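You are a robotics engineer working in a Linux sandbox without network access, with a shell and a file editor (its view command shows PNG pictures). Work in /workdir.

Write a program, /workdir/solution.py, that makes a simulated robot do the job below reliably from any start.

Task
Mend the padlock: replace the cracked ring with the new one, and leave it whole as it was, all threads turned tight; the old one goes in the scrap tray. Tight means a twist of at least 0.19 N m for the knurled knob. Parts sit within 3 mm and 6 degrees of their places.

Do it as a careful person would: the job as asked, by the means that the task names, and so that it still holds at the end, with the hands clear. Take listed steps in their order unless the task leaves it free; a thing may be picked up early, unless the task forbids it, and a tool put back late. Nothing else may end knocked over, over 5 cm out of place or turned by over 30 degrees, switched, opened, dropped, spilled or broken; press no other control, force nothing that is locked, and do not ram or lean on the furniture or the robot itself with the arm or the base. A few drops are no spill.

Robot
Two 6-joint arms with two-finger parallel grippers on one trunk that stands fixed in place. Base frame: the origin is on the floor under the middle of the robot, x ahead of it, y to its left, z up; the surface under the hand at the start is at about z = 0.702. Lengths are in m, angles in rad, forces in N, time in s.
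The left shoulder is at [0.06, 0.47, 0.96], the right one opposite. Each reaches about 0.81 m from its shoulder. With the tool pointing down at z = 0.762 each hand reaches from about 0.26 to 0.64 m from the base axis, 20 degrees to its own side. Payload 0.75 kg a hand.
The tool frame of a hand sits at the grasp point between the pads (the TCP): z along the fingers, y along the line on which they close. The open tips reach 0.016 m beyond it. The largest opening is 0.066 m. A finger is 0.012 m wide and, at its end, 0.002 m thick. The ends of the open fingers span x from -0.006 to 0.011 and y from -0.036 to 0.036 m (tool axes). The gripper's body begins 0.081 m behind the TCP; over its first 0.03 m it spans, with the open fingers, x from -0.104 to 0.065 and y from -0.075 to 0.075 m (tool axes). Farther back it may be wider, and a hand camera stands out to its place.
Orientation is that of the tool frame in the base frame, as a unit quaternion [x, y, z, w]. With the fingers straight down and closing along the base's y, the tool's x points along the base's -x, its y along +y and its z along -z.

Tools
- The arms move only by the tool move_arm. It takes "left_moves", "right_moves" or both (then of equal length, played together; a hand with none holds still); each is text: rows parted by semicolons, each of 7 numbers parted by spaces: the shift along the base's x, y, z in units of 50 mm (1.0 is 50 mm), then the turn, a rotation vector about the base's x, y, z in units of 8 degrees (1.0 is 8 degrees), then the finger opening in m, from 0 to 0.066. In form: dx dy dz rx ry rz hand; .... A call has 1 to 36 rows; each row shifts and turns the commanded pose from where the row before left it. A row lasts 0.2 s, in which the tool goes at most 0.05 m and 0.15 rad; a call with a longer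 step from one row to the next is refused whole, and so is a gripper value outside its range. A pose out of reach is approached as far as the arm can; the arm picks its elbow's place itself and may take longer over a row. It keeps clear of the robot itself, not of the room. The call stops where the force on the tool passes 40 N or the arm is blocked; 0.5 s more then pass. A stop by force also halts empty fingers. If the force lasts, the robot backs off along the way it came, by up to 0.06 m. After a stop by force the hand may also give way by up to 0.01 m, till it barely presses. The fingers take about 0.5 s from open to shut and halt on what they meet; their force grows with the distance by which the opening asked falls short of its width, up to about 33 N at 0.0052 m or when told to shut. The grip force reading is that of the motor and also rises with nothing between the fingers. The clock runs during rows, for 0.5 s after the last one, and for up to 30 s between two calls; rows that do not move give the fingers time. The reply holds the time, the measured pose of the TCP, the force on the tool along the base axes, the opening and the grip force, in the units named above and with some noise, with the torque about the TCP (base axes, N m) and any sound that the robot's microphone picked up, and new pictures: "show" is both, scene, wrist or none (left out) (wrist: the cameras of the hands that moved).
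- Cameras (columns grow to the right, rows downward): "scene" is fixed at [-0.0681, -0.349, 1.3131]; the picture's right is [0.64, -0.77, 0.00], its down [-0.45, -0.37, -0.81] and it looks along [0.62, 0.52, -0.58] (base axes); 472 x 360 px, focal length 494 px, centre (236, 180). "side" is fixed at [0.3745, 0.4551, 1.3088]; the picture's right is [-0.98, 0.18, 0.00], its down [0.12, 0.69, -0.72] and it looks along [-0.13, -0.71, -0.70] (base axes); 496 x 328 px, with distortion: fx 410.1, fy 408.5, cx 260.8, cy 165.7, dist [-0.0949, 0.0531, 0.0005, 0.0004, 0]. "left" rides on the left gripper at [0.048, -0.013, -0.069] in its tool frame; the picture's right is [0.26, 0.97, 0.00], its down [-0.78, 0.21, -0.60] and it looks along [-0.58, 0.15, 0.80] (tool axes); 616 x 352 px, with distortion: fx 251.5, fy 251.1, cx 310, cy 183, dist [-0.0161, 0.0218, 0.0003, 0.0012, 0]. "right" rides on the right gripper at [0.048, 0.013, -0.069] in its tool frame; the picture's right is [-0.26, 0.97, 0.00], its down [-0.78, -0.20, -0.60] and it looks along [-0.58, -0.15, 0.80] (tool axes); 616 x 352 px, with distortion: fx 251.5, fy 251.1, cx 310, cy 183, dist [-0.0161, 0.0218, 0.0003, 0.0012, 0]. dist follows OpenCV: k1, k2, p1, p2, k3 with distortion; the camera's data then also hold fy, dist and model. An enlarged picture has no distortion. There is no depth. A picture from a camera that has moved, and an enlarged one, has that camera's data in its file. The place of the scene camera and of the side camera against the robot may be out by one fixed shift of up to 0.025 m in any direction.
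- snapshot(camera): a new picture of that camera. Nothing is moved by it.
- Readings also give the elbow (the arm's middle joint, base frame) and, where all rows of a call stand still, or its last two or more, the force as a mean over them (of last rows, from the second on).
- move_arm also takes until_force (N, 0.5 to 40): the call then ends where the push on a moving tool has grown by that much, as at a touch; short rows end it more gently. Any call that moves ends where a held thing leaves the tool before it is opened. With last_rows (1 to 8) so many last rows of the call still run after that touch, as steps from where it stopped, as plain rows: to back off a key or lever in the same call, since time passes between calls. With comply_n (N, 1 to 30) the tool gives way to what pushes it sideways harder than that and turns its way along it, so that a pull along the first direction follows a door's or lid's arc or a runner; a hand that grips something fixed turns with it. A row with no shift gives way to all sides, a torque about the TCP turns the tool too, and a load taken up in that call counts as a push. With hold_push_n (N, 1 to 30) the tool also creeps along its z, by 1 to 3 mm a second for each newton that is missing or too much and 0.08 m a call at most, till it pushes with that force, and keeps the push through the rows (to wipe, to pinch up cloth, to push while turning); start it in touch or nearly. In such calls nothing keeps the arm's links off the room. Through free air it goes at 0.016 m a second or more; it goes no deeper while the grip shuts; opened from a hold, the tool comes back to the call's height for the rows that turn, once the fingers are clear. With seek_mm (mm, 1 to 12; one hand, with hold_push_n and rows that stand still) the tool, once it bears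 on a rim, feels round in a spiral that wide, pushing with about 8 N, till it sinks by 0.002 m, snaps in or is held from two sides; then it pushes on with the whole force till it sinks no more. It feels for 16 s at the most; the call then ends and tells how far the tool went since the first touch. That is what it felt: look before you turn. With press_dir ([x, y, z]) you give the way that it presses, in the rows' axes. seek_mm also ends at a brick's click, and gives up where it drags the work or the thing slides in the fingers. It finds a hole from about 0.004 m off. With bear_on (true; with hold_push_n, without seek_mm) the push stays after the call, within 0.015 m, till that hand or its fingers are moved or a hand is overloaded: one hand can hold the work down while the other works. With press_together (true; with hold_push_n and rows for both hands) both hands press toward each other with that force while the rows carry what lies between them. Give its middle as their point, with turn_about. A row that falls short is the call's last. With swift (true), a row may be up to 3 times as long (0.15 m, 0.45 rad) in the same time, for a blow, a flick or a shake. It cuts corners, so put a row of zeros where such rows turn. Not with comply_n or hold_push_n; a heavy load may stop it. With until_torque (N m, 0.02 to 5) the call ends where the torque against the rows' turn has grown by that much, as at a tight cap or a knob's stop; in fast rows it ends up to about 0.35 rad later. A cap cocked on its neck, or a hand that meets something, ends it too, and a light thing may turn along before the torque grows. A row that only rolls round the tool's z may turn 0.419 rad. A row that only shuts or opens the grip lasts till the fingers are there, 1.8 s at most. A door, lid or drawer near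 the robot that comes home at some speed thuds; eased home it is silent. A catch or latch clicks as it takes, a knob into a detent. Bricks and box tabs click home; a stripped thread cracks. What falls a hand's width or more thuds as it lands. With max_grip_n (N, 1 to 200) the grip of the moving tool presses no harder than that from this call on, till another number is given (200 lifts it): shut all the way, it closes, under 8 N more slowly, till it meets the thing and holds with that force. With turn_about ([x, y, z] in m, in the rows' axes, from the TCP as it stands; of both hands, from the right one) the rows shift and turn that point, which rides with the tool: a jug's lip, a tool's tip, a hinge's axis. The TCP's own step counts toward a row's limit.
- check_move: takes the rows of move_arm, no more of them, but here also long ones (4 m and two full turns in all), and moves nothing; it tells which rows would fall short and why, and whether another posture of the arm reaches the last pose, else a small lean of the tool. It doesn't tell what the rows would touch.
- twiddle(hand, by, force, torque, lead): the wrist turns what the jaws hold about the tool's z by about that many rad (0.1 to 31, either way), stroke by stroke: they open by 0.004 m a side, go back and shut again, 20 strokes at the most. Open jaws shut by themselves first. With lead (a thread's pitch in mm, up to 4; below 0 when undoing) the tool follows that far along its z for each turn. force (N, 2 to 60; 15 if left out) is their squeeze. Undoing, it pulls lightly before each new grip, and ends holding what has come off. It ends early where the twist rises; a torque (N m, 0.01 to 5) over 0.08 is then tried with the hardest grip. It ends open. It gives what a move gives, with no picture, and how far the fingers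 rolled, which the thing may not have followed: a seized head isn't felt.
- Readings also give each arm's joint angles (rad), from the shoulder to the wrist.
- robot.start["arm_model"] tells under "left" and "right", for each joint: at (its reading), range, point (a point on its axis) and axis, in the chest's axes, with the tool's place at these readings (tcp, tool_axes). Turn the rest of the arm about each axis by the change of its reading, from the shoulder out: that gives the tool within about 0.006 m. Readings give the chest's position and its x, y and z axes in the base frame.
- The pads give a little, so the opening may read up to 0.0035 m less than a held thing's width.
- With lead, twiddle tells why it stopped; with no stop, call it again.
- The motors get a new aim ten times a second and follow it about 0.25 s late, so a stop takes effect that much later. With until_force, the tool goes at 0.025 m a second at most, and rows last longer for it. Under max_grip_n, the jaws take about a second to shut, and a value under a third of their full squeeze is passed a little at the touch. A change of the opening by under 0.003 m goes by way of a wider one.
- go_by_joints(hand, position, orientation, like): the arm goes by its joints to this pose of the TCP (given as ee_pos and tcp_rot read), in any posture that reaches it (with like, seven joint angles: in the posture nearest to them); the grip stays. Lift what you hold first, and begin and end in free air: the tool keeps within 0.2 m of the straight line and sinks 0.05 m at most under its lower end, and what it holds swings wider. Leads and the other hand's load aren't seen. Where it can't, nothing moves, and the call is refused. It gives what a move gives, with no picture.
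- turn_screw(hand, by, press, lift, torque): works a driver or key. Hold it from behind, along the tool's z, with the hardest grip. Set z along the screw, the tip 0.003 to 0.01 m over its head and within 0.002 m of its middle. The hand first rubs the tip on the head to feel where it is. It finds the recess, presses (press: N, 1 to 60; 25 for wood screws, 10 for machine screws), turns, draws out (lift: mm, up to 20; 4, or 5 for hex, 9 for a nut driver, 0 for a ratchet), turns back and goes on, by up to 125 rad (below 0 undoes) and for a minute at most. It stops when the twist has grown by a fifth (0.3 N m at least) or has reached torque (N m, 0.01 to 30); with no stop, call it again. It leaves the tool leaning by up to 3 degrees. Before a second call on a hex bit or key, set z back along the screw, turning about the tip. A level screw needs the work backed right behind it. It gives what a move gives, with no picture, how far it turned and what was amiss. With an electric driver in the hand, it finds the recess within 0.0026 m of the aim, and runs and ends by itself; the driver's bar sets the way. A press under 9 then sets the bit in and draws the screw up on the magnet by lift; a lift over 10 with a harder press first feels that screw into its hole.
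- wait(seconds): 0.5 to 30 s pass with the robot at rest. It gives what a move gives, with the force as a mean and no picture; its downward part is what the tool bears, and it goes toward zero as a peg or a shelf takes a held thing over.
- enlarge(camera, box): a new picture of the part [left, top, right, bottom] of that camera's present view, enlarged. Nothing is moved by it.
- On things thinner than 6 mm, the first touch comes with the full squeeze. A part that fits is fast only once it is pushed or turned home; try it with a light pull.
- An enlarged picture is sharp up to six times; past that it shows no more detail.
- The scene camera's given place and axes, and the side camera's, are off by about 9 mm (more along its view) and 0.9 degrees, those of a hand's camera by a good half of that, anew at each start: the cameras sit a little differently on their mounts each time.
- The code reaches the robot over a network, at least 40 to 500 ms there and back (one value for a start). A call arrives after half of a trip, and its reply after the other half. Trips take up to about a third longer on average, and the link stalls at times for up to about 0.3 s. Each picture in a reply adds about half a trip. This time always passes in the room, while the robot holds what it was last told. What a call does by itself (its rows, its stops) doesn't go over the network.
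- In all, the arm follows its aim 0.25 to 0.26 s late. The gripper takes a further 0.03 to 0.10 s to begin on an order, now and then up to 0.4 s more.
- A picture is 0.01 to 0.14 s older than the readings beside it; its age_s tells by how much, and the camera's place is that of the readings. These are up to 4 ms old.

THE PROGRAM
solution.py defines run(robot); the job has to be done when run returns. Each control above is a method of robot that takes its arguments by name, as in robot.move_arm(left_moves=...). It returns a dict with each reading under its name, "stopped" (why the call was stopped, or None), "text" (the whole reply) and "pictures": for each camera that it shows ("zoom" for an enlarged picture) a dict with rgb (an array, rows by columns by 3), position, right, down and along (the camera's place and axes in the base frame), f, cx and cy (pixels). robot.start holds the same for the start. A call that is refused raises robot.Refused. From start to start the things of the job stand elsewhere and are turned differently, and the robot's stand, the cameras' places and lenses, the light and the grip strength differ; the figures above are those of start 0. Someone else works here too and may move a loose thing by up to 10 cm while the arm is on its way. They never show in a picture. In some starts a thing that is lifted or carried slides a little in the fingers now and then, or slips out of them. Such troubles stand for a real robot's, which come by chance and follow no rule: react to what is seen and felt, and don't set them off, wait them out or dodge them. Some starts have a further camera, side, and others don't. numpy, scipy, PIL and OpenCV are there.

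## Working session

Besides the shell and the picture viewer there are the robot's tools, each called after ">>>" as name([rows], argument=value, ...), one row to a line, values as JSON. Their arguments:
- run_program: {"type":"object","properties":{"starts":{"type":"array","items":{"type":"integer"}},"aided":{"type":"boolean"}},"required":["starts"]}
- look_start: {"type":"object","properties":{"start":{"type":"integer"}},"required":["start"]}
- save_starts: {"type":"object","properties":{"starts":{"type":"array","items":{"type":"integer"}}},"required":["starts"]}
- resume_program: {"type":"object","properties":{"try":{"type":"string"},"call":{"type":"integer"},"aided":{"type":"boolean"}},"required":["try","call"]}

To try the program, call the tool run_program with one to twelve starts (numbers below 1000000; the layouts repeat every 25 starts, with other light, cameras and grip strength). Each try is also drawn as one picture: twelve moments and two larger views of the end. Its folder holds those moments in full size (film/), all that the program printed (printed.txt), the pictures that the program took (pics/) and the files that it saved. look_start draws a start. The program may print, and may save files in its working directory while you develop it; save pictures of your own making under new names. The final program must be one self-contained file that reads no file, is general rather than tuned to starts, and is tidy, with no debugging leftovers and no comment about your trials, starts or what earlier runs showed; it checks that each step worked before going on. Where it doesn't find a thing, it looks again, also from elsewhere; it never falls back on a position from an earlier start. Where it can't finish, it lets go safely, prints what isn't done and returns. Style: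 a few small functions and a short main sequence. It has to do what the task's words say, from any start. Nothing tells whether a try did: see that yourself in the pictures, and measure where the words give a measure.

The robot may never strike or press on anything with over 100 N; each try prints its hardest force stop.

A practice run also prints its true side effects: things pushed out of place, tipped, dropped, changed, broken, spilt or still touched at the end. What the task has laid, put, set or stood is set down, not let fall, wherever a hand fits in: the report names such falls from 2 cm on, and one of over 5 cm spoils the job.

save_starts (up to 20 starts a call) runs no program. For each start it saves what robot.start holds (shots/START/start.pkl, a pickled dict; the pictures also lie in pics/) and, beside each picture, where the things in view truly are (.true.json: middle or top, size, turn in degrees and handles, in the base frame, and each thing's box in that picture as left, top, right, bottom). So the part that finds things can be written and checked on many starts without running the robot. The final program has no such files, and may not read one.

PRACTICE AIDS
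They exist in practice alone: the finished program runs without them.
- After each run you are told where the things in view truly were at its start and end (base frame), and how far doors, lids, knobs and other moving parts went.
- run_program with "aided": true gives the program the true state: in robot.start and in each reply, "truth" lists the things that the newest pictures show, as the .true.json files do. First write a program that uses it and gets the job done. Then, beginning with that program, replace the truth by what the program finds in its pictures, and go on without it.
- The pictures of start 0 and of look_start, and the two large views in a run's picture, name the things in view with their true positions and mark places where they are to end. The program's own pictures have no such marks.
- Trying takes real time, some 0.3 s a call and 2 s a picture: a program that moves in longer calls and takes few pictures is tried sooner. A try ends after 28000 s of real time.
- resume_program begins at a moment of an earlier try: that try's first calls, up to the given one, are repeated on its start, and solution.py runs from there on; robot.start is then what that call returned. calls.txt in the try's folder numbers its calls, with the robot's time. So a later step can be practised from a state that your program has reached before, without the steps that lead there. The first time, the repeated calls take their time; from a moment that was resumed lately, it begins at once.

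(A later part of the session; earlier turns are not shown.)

```bash
cd /workdir && cat dev/p3_arm.py
```

```text
# ---------------------------------------------------------------- the arm

DOWN = pose(turn=[0, np.pi, 0])
JOINTS = [0, 1, 3, 4, 5, 6]
FRICTION = np.array([5, 13, 10, 3, 3, 6]) * 0.001       # how far each joint trails its aim, rad
REACH = 0.6045                                          # shoulder to wrist
FIRST_DOUBT = spread(*[.008] * 3, *[.05] * 3, .02, .02, .01, .003, .003, .1, *[.006] * 3, *[.01] * 3)
HAND = 0.2                                              # wrist to TCP


def hand(tips, yaw=0.0, tilt=0.0):
    """Pose of a tool that points down with its fingertips at a place and its camera looking along yaw."""
    return pose(tips, [0, 0, yaw]) @ pose(turn=[0, -tilt, 0]) @ DOWN @ pose([-3 * MM, 0, -16 * MM])


def fingers(opening, shapes=FINGERS + KNUCKLES):
    return [(shape, pose([0, opening / 2 * (-1) ** k, 0])) for k, shape in enumerate(shapes)]


class Arm:
    """One arm. From its own pictures it learns 18 errors: of its joints, of the board's pose, of its camera's mount."""

    def __init__(self, robot, name):
        self.robot, self.name = robot, name
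        model, chest = robot.start['arm_model'][name], np.array(robot.start['chest position'])
        self.zero, self.limits = np.array(model['at'])[JOINTS], np.array(model['range'])[JOINTS].T
        self.pivots = np.array(model['point'])[JOINTS] + chest
        self.axes = np.array([np.array(model['axis'][j]) / norm(model['axis'][j]) for j in JOINTS])
        self.home = pose(model['tcp'] + chest, Rotation.from_matrix(np.transpose(model['tool_axes'])).as_rotvec())
        self.lens = Picture(robot.start['pictures'][name])
        self.take(robot.start)
        self.rough_board, self.rough_mount = np.eye(4), inv(self.forward(self.read)[0]) @ self.lens.pose
        self.aim, self.grip, self.sag = None, OPEN, np.array([0, -.02, -.012, 0, 0, 0])
        self.errors, self.doubt, self.looked = np.zeros(18), FIRST_DOUBT, self.read

    @property
    def q(self):
        return self.read + self.errors[:6]

    @property
    def board(self):
        """The board's pose in the base frame."""
        return self.rough_board @ pose(self.errors[6:9], self.errors[9:12])

    @property
    def mount(self):
        return self.rough_mount @ pose(self.errors[12:15], self.errors[15:])

    @property
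    def tool(self):
        return self.tool_at(self.q)

    @property
    def shoulder(self):
        return carry(inv(self.board), self.pivots[1])

    def tool_at(self, q):
        return inv(self.board) @ self.forward(q)[0]

    def forward(self, q):
        """Tool pose in the base frame at joint angles q, and the Jacobian there."""
        T, axes, pivots = np.eye(4), [], []
        for axis, pivot, angle in zip(self.axes, self.pivots, q - self.zero):
            axes.append(T[:3, :3] @ axis)
            pivots.append(carry(T, pivot))
            turn = pose(turn=axis * angle)
            turn[:3, 3] = pivot - turn[:3, :3] @ pivot
            T = T @ turn
        T = T @ self.home
        return T, np.hstack([np.cross(axes, T[:3, 3] - pivots), axes]).T

    def inverse(self, T):
        """Joint angles that put the tool at T, or None."""
        if norm(carry(T, [0, 0, -HAND]) - self.shoulder) > REACH:
            return None
        q = np.array([self.zero[0], .5, 1.3, 0, 1.3, 0])
        for _ in range(30):
            now, jacobian = self.forward(q)
            miss = gap(now, self.board @ T)
            if abs(miss).max() < 2e-5:
                return q if (q == np.clip(q, self.limits[0] + .15, self.limits[1] - .15)).all() else None
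            step = np.linalg.solve(jacobian.T @ jacobian + 1e-6 * np.eye(6), jacobian.T @ miss)
            q = q + step * min(1, 0.5 / abs(step[:5]).max())
            q[2], q[5] = max(q[2], 0.25), (q[5] + np.pi) % (2 * np.pi) - np.pi
        return None

    def take(self, reply):
        """Take in the readings of a reply; the tool's place refines the joint angles, which come rounded."""
        self.reply, self.opening = reply, reply[self.name + '_opening']
        q = np.array(reply[self.name + '_joint angles'])[JOINTS]
        T, jacobian = self.forward(q)
        miss = reply[self.name + '_ee_pos'] - T[:3, 3]
        self.read = q + jacobian[:3].T @ np.linalg.solve(jacobian[:3] @ jacobian[:3].T + 0.005 * np.eye(3), miss)

    def jump(self, T):
        """Go to T through free air by an absolute command, after which the joints' aim is known."""
        self.aim = self.inverse(T) - self.errors[:6] + self.sag
        T = self.forward(self.aim)[0]
        self.take(self.robot.go_by_joints(hand=self.name, position=T[:3, 3].tolist(),
                                          orientation=Rotation.from_matrix(T[:3, :3]).as_quat().tolist(),
                                          like=np.insert(self.aim, 2, 0).tolist()))

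    def send(self, aims, **options):
        """Command a series of joint aims, one row each."""
        for first in range(0, len(aims), 36):
            chunk = [self.aim] + list(aims[first:first + 36])
            poses = [self.forward(q)[0] for q in chunk]
            rows = [np.r_[gap(a, b) / ([.05] * 3 + [8 * DEG] * 3), self.grip] for a, b in zip(poses, poses[1:])]
            text = '; '.join(' '.join('%.5f' % v for v in row) for row in rows)
            self.take(self.robot.move_arm(**{self.name + '_moves': text}, **options))
            self.aim = chunk[-1]
            if self.reply['stopped']:
                self.aim = self.read + self.sag
                raise Trouble(self.reply['stopped'])

    def follow(self, path, free=True):
        """Go along a series of joint angles, leading each joint by its sag and friction. Free moves teach the sag."""
        before, strain, aims = self.q, self.aim - self.read - self.sag, []
        for q, step in zip(path, np.diff([before, *path], axis=0)):
            slides = abs(step) * len(path) > 0.002
            strain = np.where(slides, np.sign(step) * FRICTION, np.clip(strain, -FRICTION, FRICTION) * 0.8)
            aims.append(q - self.errors[:6] + self.sag + strain)
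        self.send(aims)
        if free:
            lag = self.aim - self.read - self.sag
            slid = slides & (abs(self.q - before) > 0.003)
            self.sag = self.sag + [.3, .6, .6, .1, .1, .2] * (lag - np.where(slid, strain, np.clip(lag, -FRICTION, FRICTION)))
        NOTE('follow', miss=gap(self.tool, self.tool_at(path[-1])), err=path[-1] - self.q, sag=self.sag)  #dev

    def glide(self, T, speed=0.05, free=True):
        """Take the tool straight to T."""
        start = self.tool
        way = gap(start, T)
        count = int(max(norm(way[:3]) / (0.2 * speed), norm(way[3:]) / 0.1)) + 2
        path = [self.inverse(moved(start, way * (k + 1) / count)) for k in range(count)]
        if any(q is None for q in path):
            raise Trouble('a pose is out of reach')
        self.follow(path, free)

    def trim(self, T, within=0.5 * MM):
        """Take out what is left of a sideways miss with the wrist, whose joints stick least."""
        for _ in range(4):
            miss = gap(self.board @ self.tool, self.board @ T)
            NOTE('trim', miss=miss)  #dev
            if norm(miss * [1, 1, 0, 0, 0, .025]) < within:
                return
            step = np.linalg.solve(self.forward(self.q)[1][[0, 1, 5], 3:], miss[[0, 1, 5]]).clip(-.04, .04)
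            aim = self.read[3:] + self.sag[3:] + step + np.sign(step) * FRICTION[3:]
            aim = np.where((aim - self.aim[3:]) * np.sign(step) < abs(step) / 2, self.aim[3:] + step / 2, aim)
            aim = np.r_[self.aim[:3], np.where(abs(step) > [.001, .001, .008], aim, self.aim[3:])]
            self.send([(self.aim + aim) / 2, aim])

        self.grip = opening
        self.send([self.aim])

    def picture(self, at=None, zoom=1.0):
        """A picture from the hand, enlarged round the point at."""
        size = self.lens.size
        self.lens.pose = self.tool @ self.mount
        middle = size / 2 if at is None else self.lens.project(at)
        corner = np.clip(middle - size / zoom / 2, 0, size - size / zoom)
        box = [int(v) for v in np.r_[corner, corner + size / zoom]]
        pic = Picture(self.robot.enlarge(camera=self.name, box=box)['pictures']['zoom'])
        pic.read, pic.opening = self.read, self.opening
        return self.posed(pic)

    def posed(self, pic, bodies=()):
        """The picture with its camera's pose and the fingers in its view as they are now believed to have been."""
        tool = self.tool_at(pic.read + self.errors[:6])
        margin = MM + 1.5 * np.sqrt(self.doubt[12, 12])
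        pic.pose, pic.bodies = tool @ self.mount, [(s, tool @ at, margin) for s, at in fingers(pic.opening)] + list(bodies)
        return pic

    def learn(self, pic, pieces, eye, reach, scatter=0.0):
        """Correct the errors by a thing's edges, tried from scattered guesses; eye() is the camera's pose against it."""
        errors, effect = self.errors, []
        pic.pose = eye()
        for self.errors in errors + 1e-5 * np.eye(18):
            effect.append(gap(np.eye(4), pic.pose @ inv(eye())) / 1e-5)
        self.errors, effect = errors, np.transpose(effect)
        doubt = effect @ self.doubt @ effect.T + spread(*[0.1 * MM] * 3, *[0.001] * 3)
        shifts = {0, -scatter, scatter}
        fits = [fit(pic, pieces, np.eye(4), doubt, reach, np.r_[x, y, 0, 0, 0, 0]) for x in shifts for y in shifts]
        step, left, share = max(fits, key=lambda found: found[2])
        NOTE('learn', step=step, share=share)  #dev
        if share > 0.7:
            gain = self.doubt @ effect.T @ inv(doubt)
            self.errors, self.doubt = errors + gain @ step, self.doubt - gain @ (doubt - left) @ gain.T
        return share > 0.7

    def sight_board(self, pic, bodies, reach=8, scatter=0.0):
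        travel = min(abs(pic.read - self.looked).max(), 1)
        self.doubt = self.doubt + spread(.002, .003, .003, .004, .004, .004, *[0] * 12) * (0.1 + travel)
        self.looked = pic.read
        return self.learn(self.posed(pic, bodies), [(BOARD if reach > 10 else BOARD_TOP, np.eye(4))],
                          lambda: self.tool_at(pic.read + self.errors[:6]) @ self.mount, reach, scatter)

    def sight_fingers(self, pic, reach=4, scatter=0.0):
        pic.bodies = []
        return self.learn(pic, fingers(pic.opening, FINGERS), lambda: self.mount, reach, scatter)
```

```bash
cd /workdir && cat dev/p4_bench.py dev/exp5.py dev/devhead.py dev/devtail.py mk.sh
```

```text
# ---------------------------------------------------------------- the bench: what lies where

HOVER = pose([0, 0, -0.025])
ABOUT = np.arange(-180, 180, 15) * DEG


class Thing:
    """A loose thing. Its seat is its pose on the padlock; held is its pose in the tool frame while it is gripped."""

    def __init__(self, name, shape, seat=None, at=None):
        self.name, self.shape, self.seat, self.pose, self.held = name, shape, seat, at, None


def hand_points(opening):
    """Points all over the fingers, the camera and the gripper's body, in the tool frame."""
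    points = [carry(at, np.linspace(*np.split(shape.points, 2), 9 if shape in FINGERS else 2).reshape(-1, 3))
              for shape, at in fingers(opening)]
    body = [[x, y, -.081] for x in np.linspace(-.104, .065, 7) for y in np.linspace(-.075, .075, 7)]
    return np.vstack(points + [body, [[.072, y, -.055] for y in (-.035, 0, .035)]])


class Bench:
    """What is known of the things on the table, kept up to date by looking from the working arm."""

    def __init__(self, robot):
        self.robot, self.arms, self.frame = robot, [Arm(robot, name) for name in ('left', 'right')], np.eye(4)
        self.arm = None
        self.knob, self.plate, self.old, self.new = [
            Thing(name, shape, pose(seat), pose(seat)) for name, shape, seat in (
                ('knob', KNOB, [0, 0, .080]), ('end plate', PLATE, [.019, 0, .065]),
                ('cracked ring', RING, [0, 0, .054]), ('new ring', RING, [0, 0, .054]))]
        self.tray, self.new.pose = Thing('scrap tray', TRAY), None
        self.things = [self.knob, self.plate, self.old, self.new, self.tray]

    def bodies(self, *without):
        """Shape, pose and margin of everything on the table but the given things."""
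        for thing in self.things:
            if thing.held is not None:
                thing.pose = self.arm.tool @ thing.held
        loose = [(t.shape, t.pose, MM * (4 if t is self.tray else 1))
                 for t in self.things if t.pose is not None and t not in without]
        return loose + [(shape, self.frame, 0.5 * MM) for shape in FRAME if FRAME not in without]

    def clearance(self, points, *without):
        """Least distance of the points from the table and all on it but the given things."""
        bodies = self.bodies(*without) + [(BOARD, np.eye(4), 0), (POCKET, np.eye(4), 0)]
        gaps = [shape.beyond(T, points).max(axis=-1).min() - margin for shape, T, margin in bodies]
        return min(points[:, 2].min() + BOARD.size[2], *gaps)

    def travel(self, T):
        """Go to T by the joints, rising as far as the things on the way need."""
        arm, held = self.arm, [t for t in self.things if t.held is not None]
        goal = arm.inverse(T)
        if goal is None:
            raise Trouble('a pose is out of reach')
        points = np.vstack([hand_points(max(arm.opening, arm.grip))] + [carry(t.held, t.shape.points) for t in held])
        way, up, lifts = np.linspace(arm.q, goal, 25), np.array([0, -.012, 0, 0, .012, 0]), np.zeros(25)
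        for k, q in enumerate(way):
            while lifts[k] < 40 and self.clearance(carry(arm.tool_at(q + lifts[k] * up), points), *held) < 8 * MM:
                lifts[k] += 1
        lifts = np.max([np.r_[lifts[1:], 0], lifts, np.r_[0, lifts[:-1]]], axis=0)
        lifts = np.minimum(np.maximum.accumulate(lifts), np.maximum.accumulate(lifts[::-1])[::-1])
        way = np.vstack([arm.q, way + lifts[:, None] * up, goal])
        steps = np.array([gap(arm.tool_at(a), arm.tool_at(b)) for a, b in zip(way, way[1:])])
        rows = np.r_[0, np.cumsum(np.maximum(norm(steps[:, :3], axis=1) / .022, norm(steps[:, 3:], axis=1) / .11) + 1e-6)]
        at = np.r_[np.arange(rows[-1] - .75, 0, -1)[::-1], max(rows[-1] - .25, 0), rows[-1]]
        arm.follow(np.transpose([np.interp(at, rows, joint) for joint in way.T]))

    def look(self):
        """A whole picture from the hand, with the arm's errors corrected by it."""
        pic = self.arm.picture()
        self.arm.sight_board(pic, self.bodies())
        return pic

    def measure(self, thing, pic, doubt, reach=10):
        """Fit a thing's pose to the picture; gives the share of its outline that was found."""
        self.arm.posed(pic, self.bodies(thing))
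        step, _, share = fit(pic, [(thing.shape, np.eye(4))], thing.pose, doubt, reach)
        thing.pose = thing.pose @ pose(step[:3], step[3:])
        NOTE('measure', thing=thing.name, step=step, share=share, T=thing.pose)  #dev
        if thing.held is not None:
            thing.held = inv(self.arm.tool) @ thing.pose
        return share

    def park(self, arm):
        arm.jump(inv(arm.board) @ hand([.33, .42 * np.sign(arm.pivots[0][1]), 1.03]))

    def survey(self):
        pics = [Picture(data) for name, data in self.robot.start['pictures'].items() if name in ('scene', 'side')]
        for arm in self.arms:
            arm.lens.read, arm.lens.opening = arm.read, arm.opening
            pics.append(arm.posed(arm.lens))
        _, board = match(pics, BOARD, [.45, 0, .712], .35, np.arange(-90, 90, 6) * DEG)
        arm, other = sorted(self.arms, key=lambda arm: norm(arm.pivots[1] - board[:3, 3]))
        self.arm, arm.rough_board = arm, board
        self.park(other)
        side = np.sign(arm.shoulder[1])
        arm.jump(hand([-.1, .01 * side, .2], -15 * DEG * side))
        pics = [arm.picture()]
        arm.sight_fingers(pics[0], 16, 6 * MM)
        doubt = arm.doubt
        arm.sight_board(pics[0], [], 25, 25 * MM)
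        for yaw in (70 * DEG * side, -100 * DEG * side):
            self.travel(hand([-.03, .02 * side - .04 * np.sin(yaw) * (yaw * side < 0), .15], yaw))
            pics.append(arm.picture())
        self.tray.pose = match([arm.posed(pic, self.bodies()) for pic in pics], TRAY, [0, 0, .01], .25, ABOUT / 2)[1]
        for reach in (16, 8):
            arm.doubt = doubt
            seen = [arm.sight_board(pic, self.bodies(), reach) for pic in pics]
        return pics


def scene(b,p=(0,0,.07),cam='scene',z=7):
    pic=Picture(b.robot.start['pictures'][cam]);u=pic.project(carry(b.arm.board,p));W,H=pic.size
    b.robot.enlarge(camera=cam,box=[int(u[0]-W/2/z),int(u[1]-H/2/z),int(u[0]+W/2/z),int(u[1]+H/2/z)])
def roll(a,turn,**o):
    n=int(abs(turn)/.41)+1
    a.send(a.aim+np.outer(np.arange(1,n+1)/n*turn,[0,0,0,0,0,1]),**o)
def over(a,p):
    x=a.tool[:3,0]
    return pose(p,[0,0,np.arctan2(-x[1],-x[0])])@DOWN
def run(robot):
    b=Bench(robot);b.survey();a=b.arm;k=b.knob
    s=a.shoulder;out=np.arctan2(-s[1],-s[0])
    a.grip=.036
    b.travel(pose([0,0,.0875+.03],[0,0,out-2.6])@DOWN)
    b.measure(k,b.look(),spread(.002,.002,.0005,.005,.005,.01));a.picture(k.pose[:3,3],2.5)
    a.trim(over(a,k.pose[:3,3]+[0,0,.0375]))
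    p=k.pose[:3,3]+[0,0,.0075]
    a.glide(over(a,p));a.trim(over(a,p))
    for i in range(14):
        b.look()
        a.set_grip(0)
        roll(a,5.2);p=p+[0,0,.001]
        NOTE('rolled',miss=gap(a.tool,over(a,p)),lag=a.aim-a.read-a.sag)
        if i>=4:
            z=a.tool[2,3];a.glide(over(a,p+[0,0,.005]),free=False);b.look();a.picture(p-[0,0,.01],2.5);scene(b)
            NOTE('pulled',dz=a.tool[2,3]-z)
            if TRUTH('knurled knob')['centre'][2]-TRUTH('padlock frame')['centre'][2]>.041+.001*i+.0035: break
            a.glide(over(a,p),free=False)
        a.set_grip(.036);roll(a,-5.2);NOTE('back',miss=gap(a.tool,over(a,p)),lag=a.aim-a.read-a.sag)
        if abs(a.tool[2,3]-p[2])>.0015:a.glide(over(a,p))
        a.trim(over(a,p))
    a.glide(over(a,p+[0,0,.03]));b.look();scene(b)
    k.held=inv(a.tool)@pose(a.tool[:3,3]-[0,0,.0075])
    b.travel(pose([0,0,.13])@DOWN);b.look();a.picture([0.01,0,.07],2.5);scene(b,cam='side')
import pickle, traceback
_LOG=[]
class Rec:
    def __init__(s,robot):
        s.robot=robot; s.start=robot.start; s.Refused=robot.Refused; _LOG.append(('start',{},robot.start))
    def __getattr__(s,n):
        f=getattr(s.robot,n)
        def g(**k):
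            r=f(**k); _LOG.append((n,k,r)); return r
        return g
def NOTE(n,**k): _LOG.append(('note',k,{'text':n}))
def DEBUG(pic,pixels,good): _LOG.append(('dots',dict(pixels=pixels.astype('f'),good=good),{'text':''}))
def TRUTH(name):
    for n,k,r in _LOG[::-1]:
        for t in r.get('truth') or []:
            if t['name']==name: return t

_run=run
def run(robot):
    try: _run(Rec(robot))
    except Exception: traceback.print_exc()
    finally: pickle.dump(_LOG,open('log.pkl','wb'))
#!/bin/bash
cd /workdir; cat dev/devhead.py dev/p[0-9]_*.py $@ dev/devtail.py > solution.py; python3 -m py_compile solution.py; date
```

```bash
cd /workdir && cat dev/log.py dev/show.py dev/jlog.py dev/off.py dev/util.py && python3 dev/log.py 7.7 -m -t | head -150
```

```text
import sys;sys.path.insert(0,'/workdir/dev')
from util import *
A=[a for a in sys.argv[1:] if a[0]!='-'];L=load(A[0]);lo,hi=(int(A[1]),int(A[2])) if len(A)>2 else (0,1e9);c=0
std=('time','left_','right_','chest','left joints allow','right joints allow')
def f(k,v):
    if isinstance(v,np.ndarray) and v.shape==(4,4): return '%s yaw %.1f tilt %.1f'%(np.round(v[:3,3]*1000,1),np.degrees(np.arctan2(v[1,0],v[0,0])),np.degrees(np.arccos(np.clip(v[2,2],-1,1))))
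    if isinstance(v,np.ndarray) and v.shape==(6,) and k in('step','miss'): return '%s%s'%(np.round(v[:3]*1000,1),np.round(np.degrees(v[3:]),1))
    if isinstance(v,np.ndarray): return str(np.round(v*1000,1))
    if isinstance(v,float): return '%.4g'%v
    return str(v)
for n,k,r in L[1:]:
    if n not in('note','dots'): c+=1
    if not lo<=c<=hi or n=='dots': continue
    if n=='note':
        if '-q' in sys.argv and r['text'] in('settle','board'): continue
        print(c,'  #',r['text'],' '.join('%s=%s'%(a,f(a,b)) for a,b in k.items()))
    elif 'time' in r:
        h='left' if 'left_moves' in k or k.get('hand')=='left' else 'right' if 'right_moves' in k or k.get('hand')=='right' else h
        extra=[l for l in r['text'].split('\n') if not l.startswith(std)]
        if '-m' in sys.argv or extra or r['stopped']: print(c,n,r['time'],h[0],r[h+'_ee_pos'],'F',r.get(h+'_mean force',r[h+'_force']),'M',r[h+'_wrist_torque'],'g',r[h+'_opening'],r[h+'_grip_force'],'j3 %.2f j6 %.2f'%(r[h+'_joint angles'][3],r[h+'_joint angles'][6]),r['stopped'] or '',extra or '')
    if '-t' in sys.argv and r.get('pictures'):
        print(c,'     T',' | '.join('%s %s %s/%s'%(t['name'].split()[-1 if t['name'][0] in 'kepms' else 0],t['centre'],t['yaw'],t['tilt']) for t in r.get('truth',[]) if t['name'] in('knurled knob','end plate','new ring','cracked ring','padlock frame')))
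import sys;sys.path.insert(0,'/workdir/dev')
from util import *
# usage: show.py run [first last] -> v/a.png of pictures with fit dots
def pics(L):
    out=[];c=0
    for n,k,r in L:
        if n not in('note','dots','start'): c+=1
        if n!='start':
            for cam,p in (r.get('pictures') or {}).items(): out.append([c,cam,p['rgb'][:,:,::-1].copy()])
        if n=='dots' and out and '-n' not in sys.argv:
            for u,g in zip(k['pixels'],k['good']): cv2.circle(out[-1][2],tuple((u*8).round().astype(int)),5,(0,255,0) if g else (0,0,255),-1,cv2.LINE_AA,3)
    return out
if __name__=='__main__':
    A=[a for a in sys.argv[1:] if a[0]!='-'];L=load(A[0]);P=pics(L)
    if len(A)==3: P=[p for p in P if int(A[1])<=p[0]<=int(A[2])]
    elif len(A)==2: P=[p for p in P if str(p[0]) in A[1].split(',')]
    T=[]
    for c,cam,im in P[:20]:
        t=np.zeros((360,616,3),np.uint8);t[:im.shape[0],:im.shape[1]]=im[:360,:616];cv2.putText(t,str(c),(5,18),0,.6,(0,255,255),2);T.append(t)
    n=1 if len(T)<2 else 2 if len(T)<5 else 3 if len(T)<16 else 4
    while len(T)%n:T.append(T[0]*0)
    im=np.vstack([np.hstack(T[i:i+n]) for i in range(0,len(T),n)])
    if n==4: im=cv2.resize(im,None,fx=.75,fy=.75,interpolation=cv2.INTER_AREA)
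    cv2.imwrite('/workdir/v/a.png',im)
import sys;sys.path.insert(0,'/workdir/dev')
from util import *
L=load(sys.argv[1]);h=sys.argv[2];lo,hi=int(sys.argv[3]),int(sys.argv[4]);s=L[0][2];m=s['arm_model'][h]
q=np.array(s[h+'_joint angles'])[J];cp=np.array(s[h+'_ee_pos']);cR=fk(m,q)[1];c=0;qc0=q
for n,k,r in L[1:]:
    if n in('note','dots'):continue
    c+=1
    if h+'_moves' in k and n=='move_arm':
        rows=np.array([[float(v) for v in row.split()] for row in k[h+'_moves'].split(';')])
        for w in rows: cp=cp+w[:3]*.05;cR=Rot.from_rotvec(np.radians(w[3:6]*8)).as_matrix()@cR
        q1=np.array(r[h+'_joint angles'])[J];qc=ik(m,cp,cR,q1)
        if lo<=c<=hi:print(c,len(rows),'dcmd',((qc-qc0)*1000).round().astype(int),'dq',((q1-q)*1000).round().astype(int),'lag',((qc-q1)*1000).round().astype(int))
        q=q1;qc0=qc
# offline helpers: load the program's parts with dev hooks
import sys,json;sys.path.insert(0,'/workdir/dev')
from util import *
DOTS=[];NOTES=[]
def NOTE(n,**k): NOTES.append((n,k))
def DEBUG(pic,pixels,good): DOTS.append((pic,pixels,good))
for f in sorted(glob.glob('/workdir/dev/p[0-9]_*.py')): exec(compile(open(f).read(),f,'exec'))
def draw(pic,dots=None,s=1):
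    im=cv2.resize(pic.rgb[...,::-1].astype(np.uint8),None,fx=s,fy=s)
    for p,px,good in (dots if dots is not None else [d for d in DOTS if d[0] is pic][-1:]):
        for u,g in zip(px,good): cv2.circle(im,tuple((((u+.5)*s-.5)*8).round().astype(int)),6,(0,255,0) if g else (0,0,255),-1,cv2.LINE_AA,3)
    return im
class Fake:
    def __init__(s,start): s.start=start
def truth(L,name,upto=None):
    for n,k,r in L[:upto][::-1]:
        for t in r.get('truth') or []:
            if t['name']==name: return t
def shot_truth(s):
    return {t['name']:t for f in sorted(glob.glob(f'/workdir/shots/{s}/pics/*.true.json')) for t in json.load(open(f))['things']}
def yaw(T): return np.degrees(np.arctan2(T[1,0],T[0,0]))
def fmt(T): return '%s yaw %.1f tilt %.1f'%(np.round(T[:3,3]*1000,1),yaw(T),np.degrees(lean(T)))
import pickle,numpy as np,cv2,glob
from scipy.spatial.transform import Rotation as Rot
np.set_printoptions(precision=4,suppress=True,linewidth=220)
J=[0,1,3,4,5,6]
def load(n):
    n=str(n).split('.');f=glob.glob('/workdir/runs/%03d_%s/log.pkl'%(int(n[0]),'start'+n[1] if n[1:] else '*'))[0]; return pickle.load(open(f,'rb'))
def fk(m,q,jac=False):
    R=np.eye(3);t=np.array([0,0,.96]);ax=[];pt=[]
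    for a,j in zip(q,J):
        p=np.array(m['point'][j]);x=np.array(m['axis'][j]);x=x/np.linalg.norm(x)
        ax.append(R@x);pt.append(R@p+t)
        r=Rot.from_rotvec(x*(a-m['at'][j])).as_matrix()
        t=t+R@(p-r@p);R=R@r
    P=R@m['tcp']+t;Rt=Rot.from_matrix(R@np.array(m['tool_axes']).T).as_matrix()
    if jac: return P,Rt,np.array([np.r_[np.cross(a,P-p),a] for a,p in zip(ax,pt)]).T
    return P,Rt
def ik(m,p,R,q):
    q=np.array(q,float)
    for i in range(30):
        P,Rt,Jc=fk(m,q,True)
        e=np.r_[p-P,Rot.from_matrix(R@Rt.T).as_rotvec()]
        q+=np.linalg.solve(Jc.T@Jc+1e-7*np.eye(6),Jc.T@e)
        if abs(e).max()<1e-7:break
    return q

def tile(T,n,out='/workdir/v/a.png',sc=1):
    H=max(t.shape[0] for t in T);W=max(t.shape[1] for t in T);U=[]
    for t in T:
        u=np.zeros((H,W,3),np.uint8);u[:t.shape[0],:t.shape[1]]=t if t.ndim==3 else t[...,None];U.append(u)
    while len(U)%n:U.append(U[0]*0)
    im=np.vstack([np.hstack(U[i:i+n]) for i in range(0,len(U),n)])
    cv2.imwrite(out,cv2.resize(im,None,fx=sc,fy=sc,interpolation=cv2.INTER_AREA if sc<1 else cv2.INTER_LINEAR))
def label(im,s):
    im=np.ascontiguousarray(im);cv2.putText(im,str(s),(5,18),0,.6,(0,255,255),2);return im
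1 go_by_joints 3.1 r [0.3341, -0.4178, 1.0504] F [2.1, 0.3, 0.7] M [0.01, 0.08, -0.03] g 0.066 0.0 j3 1.89 j6 0.19  
2 go_by_joints 4.3 l [0.3252, 0.1724, 0.9329] F [-2.1, 1.6, -1.2] M [0.01, 0.03, -0.03] g 0.066 0.0 j3 1.74 j6 0.58  
3      T new [0.302, 0.099, 0.708] 142.0/0 | plate [0.444, 0.15, 0.777] -90.0/0 | knob [0.425, 0.15, 0.792] -90.0/0 | cracked [0.425, 0.15, 0.766] -90.0/0 | frame [0.444, 0.15, 0.751] -90.0/0
3   # learn step=[ 5.4 -1.7 -4.9][-0.  -0.1  0.1] share=0.8992
3   # learn step=[ 8.2 -7.8 -0.9][ 1.1 -0.6 -2.4] share=0.9295
4 move_arm 8.6 l [0.4019, 0.1729, 0.8781] F [-2.3, 2.2, 0.9] M [-0.01, 0.02, -0.05] g 0.066 0.0 j3 1.57 j6 1.91  
4   # follow miss=[-1.9  1.6 -1.8][0.2 0.4 0. ] err=[-1.1 -0.1  6.8  2.7  1.2 -2.1] sag=[ -0.3 -20.   -7.9   0.3   0.1  -0.4]
5      T new [0.302, 0.099, 0.708] 142.0/0 | plate [0.444, 0.15, 0.777] -90.0/0 | knob [0.425, 0.15, 0.792] -90.0/0 | cracked [0.425, 0.15, 0.766] -90.0/0 | frame [0.444, 0.15, 0.751] -90.0/0
6 move_arm 15.4 l [0.3983, 0.2089, 0.8766] F [1.9, -2.6, -0.4] M [0.02, 0.02, 0.0] g 0.066 0.0 j3 1.70 j6 -1.11  
6   # follow miss=[ 0.6 -0.7 -0.3][ 0.1  0.2 -0.1] err=[ 0.4  5.3 -7.6 -0.1  6.3 -0.7] sag=[ -0.2 -16.8 -12.5   0.3   0.8  -0.6]
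7      T new [0.302, 0.099, 0.708] 142.0/0 | plate [0.444, 0.15, 0.777] -90.0/0 | knob [0.425, 0.15, 0.792] -90.0/0 | cracked [0.425, 0.15, 0.766] -90.0/0 | frame [0.444, 0.15, 0.751] -90.0/0
7   # learn step=[0.2 0.  0.1][ 0.1 -0.   0. ] share=0.966
7   # learn step=[-0.9 -1.7  0.1][ 0.  -0.1  0.1] share=0.9713
7   # learn step=[-0.3  1.7  0.3][ 0.2 -0.3 -0.1] share=0.9677
7   # learn step=[-0.4 -0.4  0.3][ 0.2 -0.6  0.3] share=0.9205
7   # learn step=[ 1.1 -1.  -0.1][-0.1  0.1 -0.1] share=0.9668
7   # learn step=[-0.4  0.8  0.4][-0.1  0.1 -0.1] share=0.9635
8 move_arm 21.5 l [0.4268, 0.1482, 0.8285] F [-0.7, 2.3, -0.2] M [0.01, 0.06, 0.03] g 0.0361 0.0 j3 1.45 j6 -2.61  
8   # follow miss=[-1.7  1.7 -0.5][0.2 0.4 0.4] err=[-1.3 -1.7  4.8  2.6  4.9  3.6] sag=[ -0.6 -17.8  -9.6   0.5   1.2   0.2]
9      T new [0.302, 0.099, 0.708] 142.0/0 | plate [0.444, 0.15, 0.777] -90.0/0 | knob [0.425, 0.15, 0.792] -90.0/0 | cracked [0.425, 0.15, 0.766] -90.0/0 | frame [0.444, 0.15, 0.751] -90.0/0
9   # learn step=[1.3 0.1 0.1][-0.1 -0.1  0. ] share=0.9206
9   # measure thing=knob step=[-0.1 -0.3  0.1][-0.  -0.1 -0. ] share=0.7172 T=[-0.1 -0.3 80.1] yaw -0.0 tilt 0.1
10      T new [0.302, 0.099, 0.708] 142.0/0 | plate [0.444, 0.15, 0.777] -90.0/0 | knob [0.425, 0.15, 0.792] -90.0/0 | cracked [0.425, 0.15, 0.766] -90.0/0 | frame [0.444, 0.15, 0.751] -90.0/0
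10   # trim miss=[-0.7  1.7 -0.3][0.2 0.3 0. ]
11 move_arm 23.2 l [0.4265, 0.1495, 0.8285] F [-1.6, 1.9, 0.3] M [-0.01, -0.02, 0.02] g 0.0361 0.0 j3 1.45 j6 -2.61  
11   # trim miss=[-0.3  0.4 -0.3][-0.4  0.2  0.3]
12 move_arm 24.4 l [0.427, 0.1493, 0.8285] F [-1.7, 0.5, 0.3] M [-0.01, 0.02, 0.03] g 0.0361 0.0 j3 1.45 j6 -2.61  
12   # trim miss=[-0.8  0.6 -0.2][-0.3  0.3  0.4]
13 move_arm 25.5 l [0.4263, 0.1501, 0.8284] F [-1.8, 0.2, 0.3] M [0.01, -0.01, 0.02] g 0.0361 0.1 j3 1.44 j6 -2.61  
13   # trim miss=[-0.1 -0.2 -0.1][-0.6  0.   0.5]
14 move_arm 27.2 l [0.4253, 0.1496, 0.7972] F [-0.7, 0.3, 3.8] M [0.08, -0.01, 0.02] g 0.0361 0.3 j3 1.47 j6 -2.62  
14   # follow miss=[0.6 0.2 1. ][-0.  -0.3 -0.1] err=[ 0.5 -3.4  2.6 -4.7 -3.7  0.6] sag=[ -0.4 -19.9  -8.    0.1   0.9   0.3]
14   # trim miss=[0.6 0.2 1. ][-0.  -0.3 -0. ]
15 move_arm 28.3 l [0.4254, 0.1496, 0.7971] F [-1.6, -0.3, 6.1] M [0.06, 0.06, 0.0] g 0.0361 0.1 j3 1.47 j6 -2.62  
15   # trim miss=[0.5 0.1 1.1][-0.  -0.3 -0. ]
16 move_arm 29.4 l [0.4254, 0.1496, 0.7971] F [-0.7, -0.7, 6.7] M [0.02, -0.02, 0.05] g 0.0361 0.1 j3 1.47 j6 -2.62  
16   # trim miss=[0.6 0.1 1.1][ 0.  -0.3 -0. ]
17 move_arm 30.5 l [0.4254, 0.1497, 0.797] F [-2.2, -1.9, 9.5] M [0.08, 0.07, 0.18] g 0.0361 0.0 j3 1.47 j6 -2.62  
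17   # trim miss=[0.5 0.  1.2][ 0.1 -0.   0.1]
18 move_arm 31.6 l [0.4255, 0.1496, 0.7971] F [-2.9, 0.4, 7.8] M [-0.01, 0.02, 0.11] g 0.0361 0.0 j3 1.47 j6 -2.62  
19      T new [0.302, 0.099, 0.708] 142.0/0 | plate [0.444, 0.15, 0.777] -90.0/0 | knob [0.425, 0.15, 0.792] -90.0/0 | cracked [0.425, 0.15, 0.766] -90.0/0 | frame [0.444, 0.15, 0.751] -90.0/0
19   # learn step=[-0.  0.  0.][-0.  0. -0.] share=0.75
20 move_arm 33.0 l [0.4257, 0.15, 0.7972] F [-1.81, 0.54, 5.27] M [0.12, 0.02, 0.04] g 0.0255 33.1 j3 1.47 j6 -2.62  
21 move_arm 36.3 l [0.4262, 0.1497, 0.7978] F [-2.2, 0.1, 9.2] M [0.0, 0.01, -0.02] g 0.0253 33.0 j3 1.47 j6 2.56  
21   # rolled miss=[-0.3  0.   1.5][-0.   0.2 -0. ] lag=[-5.7 15.4  6.  -3.4 -5.5 18.5]
22 move_arm 37.4 l [0.426, 0.1497, 0.7969] F [-1.2, 0.25, 4.66] M [-0.03, 0.08, -0.02] g 0.0366 1.2 j3 1.47 j6 2.57  
23 move_arm 40.7 l [0.4263, 0.1501, 0.7965] F [-1.8, 0.3, 3.7] M [0.06, -0.07, 0.03] g 0.0363 0.0 j3 1.47 j6 -2.62  
23   # back miss=[-0.4 -0.4  2.7][-0.   0.3 -0. ] lag=[-5.4 13.8  4.  -1.3 -1.2 -8.5]
24 move_arm 41.8 l [0.4259, 0.1498, 0.7989] F [1.3, 0.0, -2.4] M [0.0, -0.02, -0.02] g 0.0363 0.1 j3 1.47 j6 -2.63  
24   # follow miss=[ 0.1 -0.1  0.4][-0.2 -0.1  0.5] err=[-0.7 -2.   2.4  2.  -3.1  6.5] sag=[ -0.4 -21.1  -6.6   0.3   0.6   1.6]
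24   # trim miss=[ 0.1 -0.1  0.4][-0.2 -0.   0. ]
25      T new [0.302, 0.099, 0.708] 142.0/0 | plate [0.445, 0.15, 0.777] -92.0/0 | knob [0.426, 0.15, 0.793] -156.0/0 | cracked [0.426, 0.151, 0.766] -92.0/0 | frame [0.445, 0.15, 0.751] -91.0/0
25   # learn step=[ 0.1 -0.1 -0. ][-0. -0. -0.] share=0.7391
26 move_arm 43.2 l [0.4261, 0.1497, 0.7994] F [0.05, -0.6, -0.35] M [-0.06, 0.04, 0.04] g 0.0258 32.6 j3 1.47 j6 -2.63  
27 move_arm 46.5 l [0.4263, 0.1498, 0.8003] F [-1.9, 0.5, -0.1] M [-0.01, -0.01, -0.04] g 0.0258 33.3 j3 1.46 j6 2.56  
27   # rolled miss=[-0.2 -0.1 -0.1][-0.1 -0.2 -0. ] lag=[ -2.  -12.   -6.8   0.1  -3.9  13.2]
28 move_arm 47.6 l [0.427, 0.1498, 0.8004] F [0.69, -0.73, -1.66] M [0.0, 0.05, -0.06] g 0.0357 0.0 j3 1.46 j6 2.57  
29 move_arm 50.9 l [0.428, 0.1488, 0.802] F [-0.7, -0.4, -1.0] M [-0.04, 0.0, 0.04] g 0.0357 0.0 j3 1.46 j6 -2.61  
29   # back miss=[-1.9  0.9 -1.8][0.2 0.2 0. ] lag=[ -1.7 -10.4  -3.4   2.2  -1.4 -16.8]
30 move_arm 52.1 l [0.4253, 0.1514, 0.7977] F [2.0, -2.0, -1.0] M [-0.02, 0.06, -0.01] g 0.0357 0.1 j3 1.48 j6 -2.62  
30   # follow miss=[ 0.8 -1.7  2.5][-0.  -0.1  0.4] err=[ 1.8 -0.1 -9.6 -0.4  8.9  8.7] sag=[ -0.4 -21.1 -12.4   0.3   1.4   1.6]
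30   # trim miss=[ 0.8 -1.7  2.5][-0.  -0.1  0. ]
31 move_arm 53.2 l [0.4263, 0.1501, 0.798] F [0.7, -0.5, -0.7] M [0.05, 0.01, -0.03] g 0.0357 0.0 j3 1.48 j6 -2.61  
31   # trim miss=[-0.3 -0.5  2.2][ 0.3  0.3 -0.3]
32 move_arm 54.3 l [0.4264, 0.1499, 0.7981] F [-0.1, 0.0, -0.6] M [0.01, -0.03, -0.03] g 0.0357 0.1 j3 1.48 j6 -2.61  
32   # trim miss=[-0.4 -0.3  2.1][ 0.3  0.3 -0.3]
33      T new [0.302, 0.099, 0.708] 142.0/0 | plate [0.445, 0.15, 0.777] -89.0/0 | knob [0.426, 0.149, 0.794] 142.0/0 | cracked [0.426, 0.149, 0.766] -89.0/0 | frame [0.445, 0.15, 0.751] -89.0/0
33   # learn step=[-0. -0.  0.][-0.  0. -0.] share=0.7
34 move_arm 55.7 l [0.4262, 0.1497, 0.7982] F [0.24, 0.61, -0.38] M [0.22, -0.07, 0.02] g 0.0258 33.2 j3 1.48 j6 -2.62  
35 move_arm 59.0 l [0.4263, 0.1493, 0.799] F [0.1, 0.3, 0.9] M [0.05, -0.24, -0.06] g 0.0258 33.0 j3 1.48 j6 2.57  
35   # rolled miss=[-0.3  0.3  2.2][ 0.6  0.4 -0. ] lag=[ 0.1 -2.9  3.9  5.1 -0.1 12.9]
36 move_arm 60.1 l [0.426, 0.1491, 0.7991] F [0.18, -0.39, -0.69] M [-0.01, -0.03, -0.09] g 0.0359 0.1 j3 1.48 j6 2.58  
37 move_arm 63.5 l [0.4263, 0.1481, 0.7993] F [1.3, -0.1, -0.7] M [-0.02, -0.02, 0.03] g 0.0359 0.1 j3 1.48 j6 -2.60  
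37   # back miss=[-0.4  1.5  1.9][1.  0.4 0. ] lag=[ 0.3 -2.1  3.6  0.1  4.4 -9.1]
38 move_arm 64.6 l [0.4274, 0.1496, 0.8021] F [-2.2, 1.6, 0.7] M [-0.01, -0.02, -0.03] g 0.0359 0.0 j3 1.47 j6 -2.60  
38   # follow miss=[-1.3  0.1 -0.9][ 0.2  0.3 -0.3] err=[ 1.8  2.  -0.5 -0.4  4.5 -2.4] sag=[ -0.4 -19.8 -12.7   0.2   1.9   1.1]
38   # trim miss=[-1.3  0.1 -0.9][0.2 0.2 0. ]
39 move_arm 65.7 l [0.4267, 0.1492, 0.8019] F [-3.5, 1.7, 1.2] M [0.01, 0.0, -0.04] g 0.0359 0.1 j3 1.47 j6 -2.59  
39   # trim miss=[-0.6  0.5 -0.7][ 0.2  0.  -0.1]
40 move_arm 67.0 l [0.4267, 0.1492, 0.8022] F [-1.8, 1.7, -0.1] M [0.01, -0.02, -0.06] g 0.0359 0.0 j3 1.46 j6 -2.59  
40   # trim miss=[-0.6  0.5 -1. ][ 0.2 -0.  -0.3]
41 move_arm 68.1 l [0.4268, 0.1488, 0.8029] F [-1.2, 2.1, 1.4] M [0.03, 0.0, 0.0] g 0.0359 0.0 j3 1.46 j6 -2.59  
41   # trim miss=[-0.7  0.9 -1.7][ 0.1 -0.3 -0.4]
42 move_arm 69.2 l [0.4257, 0.1497, 0.8031] F [-1.0, 1.2, 1.0] M [-0.03, -0.01, -0.02] g 0.0359 0.1 j3 1.46 j6 -2.59  
43      T new [0.302, 0.099, 0.708] 142.0/0 | plate [0.445, 0.15, 0.777] -89.0/0 | knob [0.426, 0.149, 0.795] 79.0/0 | cracked [0.426, 0.149, 0.766] -89.0/0 | frame [0.445, 0.15, 0.751] -89.0/0
43   # learn step=[0.2 0.3 0.1][ 0. -0. -0.] share=0.7742
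44 move_arm 70.5 l [0.4258, 0.1497, 0.8032] F [-1.64, 1.08, 0.32] M [-0.09, 0.05, 0.03] g 0.026 32.9 j3 1.46 j6 -2.59  
45 move_arm 73.9 l [0.4264, 0.1495, 0.804] F [-2.8, 1.6, 5.8] M [0.0, -0.14, -0.07] g 0.026 32.7 j3 1.45 j6 2.60  
45   # rolled miss=[-0.1  0.5 -1.7][-0.5 -0.6 -0. ] lag=[ 0.1  8.5  7.5  0.5 -7.1  8.1]
46 move_arm 75.0 l [0.4275, 0.1485, 0.804] F [-0.12, -0.05, 1.48] M [0.0, 0.02, -0.02] g 0.0359 0.0 j3 1.45 j6 2.61  
47 move_arm 78.3 l [0.4271, 0.1486, 0.8035] F [-0.5, 0.3, 0.6] M [0.02, 0.04, 0.01] g 0.0359 0.0 j3 1.45 j6 -2.58  
47   # back miss=[-0.8  1.4 -1.2][-0.1 -0.4  0. ] lag=[  0.7   7.4   7.6  -1.3  -0.4 -14.9]
47   # trim miss=[-0.8  1.4 -1.2][-0.1 -0.4  0. ]
48 move_arm 79.4 l [0.426, 0.1497, 0.8034] F [-0.1, 0.0, -1.0] M [-0.03, -0.03, 0.06] g 0.0359 0.1 j3 1.45 j6 -2.58  
48   # trim miss=[ 0.3  0.3 -1.1][-0.4 -0.7  0.5]
49      T new [0.302, 0.099, 0.708] 142.0/0 | plate [0.445, 0.15, 0.777] -89.0/0 | knob [0.426, 0.149, 0.796] 17.0/0 | cracked [0.426, 0.149, 0.766] -89.0/0 | frame [0.445, 0.15, 0.751] -89.0/0
49   # learn step=[-0.2 -0.1  0. ][-0.  0. -0.] share=0.7576
50 move_arm 80.8 l [0.4259, 0.1498, 0.8033] F [0.13, -0.58, 1.32] M [-0.03, -0.02, 0.03] g 0.0258 33.1 j3 1.45 j6 -2.59  
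51 move_arm 84.2 l [0.4256, 0.1504, 0.804] F [0.0, 1.2, 1.7] M [-0.06, -0.03, -0.08] g 0.0258 32.9 j3 1.45 j6 2.60  
51   # rolled miss=[ 0.6 -0.5 -0.7][-0.9 -0.7 -0. ] lag=[-1.5  7.8  8.5  1.2 -3.5 14.1]
52 move_arm 85.4 l [0.4255, 0.1505, 0.8039] F [3.1, -1.6, -3.8] M [0.11, -0.07, 0.08] g 0.0258 33.1 j3 1.46 j6 2.59  
52   # follow miss=[ 0.6 -0.6  4.4][-0.4 -0.7 -0.1] err=[  0.8 -13.4   8.1  -2.   -8.4   0.5] sag=[ -0.4 -19.8 -12.7   0.2   1.9   1.1]
53      T new [0.302, 0.099, 0.708] 142.0/0 | plate [0.445, 0.15, 0.777] -90.0/0 | knob [0.425, 0.15, 0.797] -48.0/0 | cracked [0.425, 0.149, 0.766] -89.0/0 | frame [0.444, 0.15, 0.751] -89.0/0
53   # learn step=[-0.4 -0.6 -0.2][0.  0.1 0.1] share=0.9728
54      T new [0.302, 0.099, 0.708] 142.0/0 | plate [0.445, 0.15, 0.777] -90.0/0 | knob [0.425, 0.15, 0.797] -48.0/0 | cracked [0.425, 0.149, 0.766] -89.0/0 | frame [0.444, 0.15, 0.751] -89.0/0
55      T new [0.302, 0.099, 0.708] 142.0/0 | plate [0.445, 0.15, 0.777] -90.0/0 | knob [0.425, 0.15, 0.797] -48.0/0 | cracked [0.425, 0.149, 0.766] -89.0/0 | frame [0.444, 0.15, 0.751] -89.0/0
55   # pulled dz=0.0001907
56 move_arm 87.4 l [0.4255, 0.1504, 0.8039] F [0.3, 0.0, 0.3] M [0.1, 0.06, -0.01] g 0.0258 32.6 j3 1.46 j6 2.59  
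56   # follow miss=[ 0.3 -1.  -0.9][-0.3 -0.5  0. ] err=[  2.1  -1.2   5.7  -2.5 -13.8   3.9] sag=[ -0.4 -19.8 -12.7   0.2   1.9   1.1]
57 move_arm 88.5 l [0.4266, 0.149, 0.804] F [1.37, -1.1, -0.95] M [0.02, 0.02, -0.02] g 0.0359 0.1 j3 1.46 j6 2.59  
58 move_arm 91.8 l [0.4263, 0.1499, 0.8026] F [1.8, -2.6, -1.3] M [0.03, 0.03, 0.03] g 0.0359 0.0 j3 1.47 j6 -2.59  
58   # back miss=[-0.5 -0.6  0.4][0.1 0.1 0. ] lag=[  1.4 -12.6   7.5   1.9   1.3 -19.7]
58   # trim miss=[-0.5 -0.6  0.4][0.1 0.1 0. ]
59 move_arm 92.8 l [0.4262, 0.1498, 0.8027] F [2.5, -1.6, -1.4] M [-0.01, 0.04, 0.01] g 0.0359 0.1 j3 1.47 j6 -2.60  
59   # trim miss=[-0.4 -0.5  0.3][0.1 0.1 0.4]
60 move_arm 94.0 l [0.4248, 0.1507, 0.8031] F [1.1, -0.2, -1.6] M [0.02, -0.05, 0.05] g 0.0359 0.0 j3 1.47 j6 -2.60  
60   # trim miss=[ 1.  -1.4 -0.1][-0.1 -0.3  0.4]
61 move_arm 95.0 l [0.4253, 0.1496, 0.8032] F [1.4, -1.5, -1.6] M [0.01, 0.01, 0.02] g 0.0359 0.0 j3 1.47 j6 -2.61  
61   # trim miss=[ 0.5 -0.3 -0.2][ 0.2 -0.1  0.7]
62 move_arm 96.3 l [0.4249, 0.1477, 0.8034] F [0.7, -0.8, -0.2] M [-0.01, -0.02, -0.03] g 0.0359 0.0 j3 1.47 j6 -2.60  
63      T new [0.302, 0.099, 0.708] 142.0/0 | plate [0.445, 0.15, 0.777] -90.0/0 | knob [0.425, 0.15, 0.797] -48.0/0 | cracked [0.425, 0.149, 0.766] -90.0/0 | frame [0.444, 0.15, 0.751] -89.0/0
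63   # learn step=[ 0.4 -0.   0.2][-0.  -0.1 -0.1] share=0.6071
64 move_arm 97.8 l [0.4253, 0.1482, 0.8036] F [0.98, -0.67, -0.34] M [-0.05, 0.07, -0.01] g 0.0255 32.8 j3 1.47 j6 -2.59  
65 move_arm 101.0 l [0.4255, 0.1495, 0.8045] F [0.4, 1.2, 0.3] M [-0.01, -0.17, -0.08] g 0.0253 32.4 j3 1.47 j6 2.60  
65   # rolled miss=[ 0.3 -0.2 -0.5][ 0.4 -0.1  0. ] lag=[ 2.4 -7.4  5.2  2.3 -6.3 17.8]
66 move_arm 102.1 l [0.4257, 0.15, 0.8059] F [-0.2, 0.9, -7.4] M [-0.11, -0.01, 0.01] g 0.0253 33.0 j3 1.46 j6 2.60  
66   # follow miss=[ 0.1 -0.7  3.1][ 0.  -0.3 -0.4] err=[ 2.1 -5.9 -1.  -3.5  3.7 -2.6] sag=[ -0.4 -19.8 -12.7   0.2   1.9   1.1]
67      T new [0.302, 0.099, 0.708] 142.0/0 | plate [0.444, 0.15, 0.779] -89.0/0 | knob [0.425, 0.149, 0.8] -114.0/0 | cracked [0.425, 0.149, 0.768] -90.0/0 | frame [0.444, 0.15, 0.753] -89.0/0
67   # learn step=[ 0.2  0.1 -0.2][ 0. -0. -0.] share=0.9665
68      T new [0.302, 0.099, 0.708] 142.0/0 | plate [0.445, 0.15, 0.779] -89.0/0 | knob [0.425, 0.149, 0.8] -114.0/0 | cracked [0.425, 0.149, 0.768] -90.0/0 | frame [0.444, 0.15, 0.753] -89.0/0
69      T new [0.302, 0.099, 0.708] 142.0/0 | plate [0.445, 0.15, 0.779] -89.0/0 | knob [0.425, 0.149, 0.8] -114.0/0 | cracked [0.425, 0.149, 0.768] -90.0/0 | frame [0.444, 0.15, 0.753] -89.0/0
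69   # pulled dz=0.001551
70 move_arm 104.1 l [0.4266, 0.1489, 0.8048] F [-3.8, 3.7, 2.8] M [-0.12, -0.16, -0.02] g 0.0253 33.2 j3 1.46 j6 2.61  
70   # follow miss=[-0.7  0.5 -0.9][ 0.1 -0.1 -0. ] err=[ 1.3 -0.8  5.1 -3.1 -4.3  2.2] sag=[ -0.4 -19.8 -12.7   0.2   1.9   1.1]
71 move_arm 105.2 l [0.4274, 0.1483, 0.8039] F [-2.81, 2.45, 1.23] M [0.0, 0.01, -0.01] g 0.0363 0.1 j3 1.46 j6 2.61  
72 move_arm 108.5 l [0.4281, 0.1457, 0.8045] F [0.0, 0.1, 0.0] M [0.01, 0.01, -0.02] g 0.0363 0.0 j3 1.45 j6 -2.57  
72   # back miss=[-2.2  3.6 -0.6][0.3 0.5 0. ] lag=[  1.7   7.7   5.9  -0.2  -0.3 -12.8]
72   # trim miss=[-2.2  3.6 -0.6][0.3 0.5 0. ]
73 move_arm 109.6 l [0.4256, 0.1499, 0.804] F [0.1, 1.4, 1.3] M [-0.04, -0.01, 0.01] g 0.0363 0.0 j3 1.45 j6 -2.58  
73   # trim miss=[ 0.4 -0.5 -0.1][-0.9 -0.3  0.5]
74 move_arm 110.7 l [0.4256, 0.1501, 0.804] F [-1.9, 2.5, 0.2] M [0.0, 0.04, 0.01] g 0.0363 0.0 j3 1.45 j6 -2.57  
74   # trim miss=[ 0.4 -0.7 -0. ][-1.  -0.3  0.2]
75 move_arm 111.8 l [0.4269, 0.1483, 0.8041] F [-0.4, 0.7, 1.4] M [0.02, 0.01, -0.05] g 0.0363 0.0 j3 1.45 j6 -2.57  
75   # trim miss=[-0.9  1.  -0.2][-0.5  0.1 -0.1]
76 move_arm 112.9 l [0.4263, 0.1488, 0.804] F [0.7, -1.1, 0.3] M [0.0, 0.03, 0.0] g 0.0363 0.1 j3 1.45 j6 -2.57  
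77      T new [0.302, 0.099, 0.708] 142.0/0 | plate [0.445, 0.149, 0.777] -90.0/0 | knob [0.426, 0.149, 0.798] -114.0/0 | cracked [0.426, 0.149, 0.766] -90.0/0 | frame [0.445, 0.15, 0.751] -90.0/0
77   # learn step=[0.5 0.1 0.2][ 0.  -0.1 -0.1] share=0.6944
78 move_arm 114.3 l [0.4261, 0.1491, 0.804] F [0.43, -0.24, -0.04] M [-0.21, -0.07, -0.07] g 0.0253 32.7 j3 1.45 j6 -2.56  
79 move_arm 117.6 l [0.4262, 0.1492, 0.8051] F [0.7, 0.1, 1.7] M [-0.15, -0.04, -0.03] g 0.0253 32.2 j3 1.45 j6 2.62  
79   # rolled miss=[-0.2  0.2 -0.2][-0.9 -0.3  0. ] lag=[ 1.5  6.1 11.1  1.6 -4.2 13.8]Exception ignored on flushing sys.stdout:
BrokenPipeError: [Errno 32] Broken pipe
```

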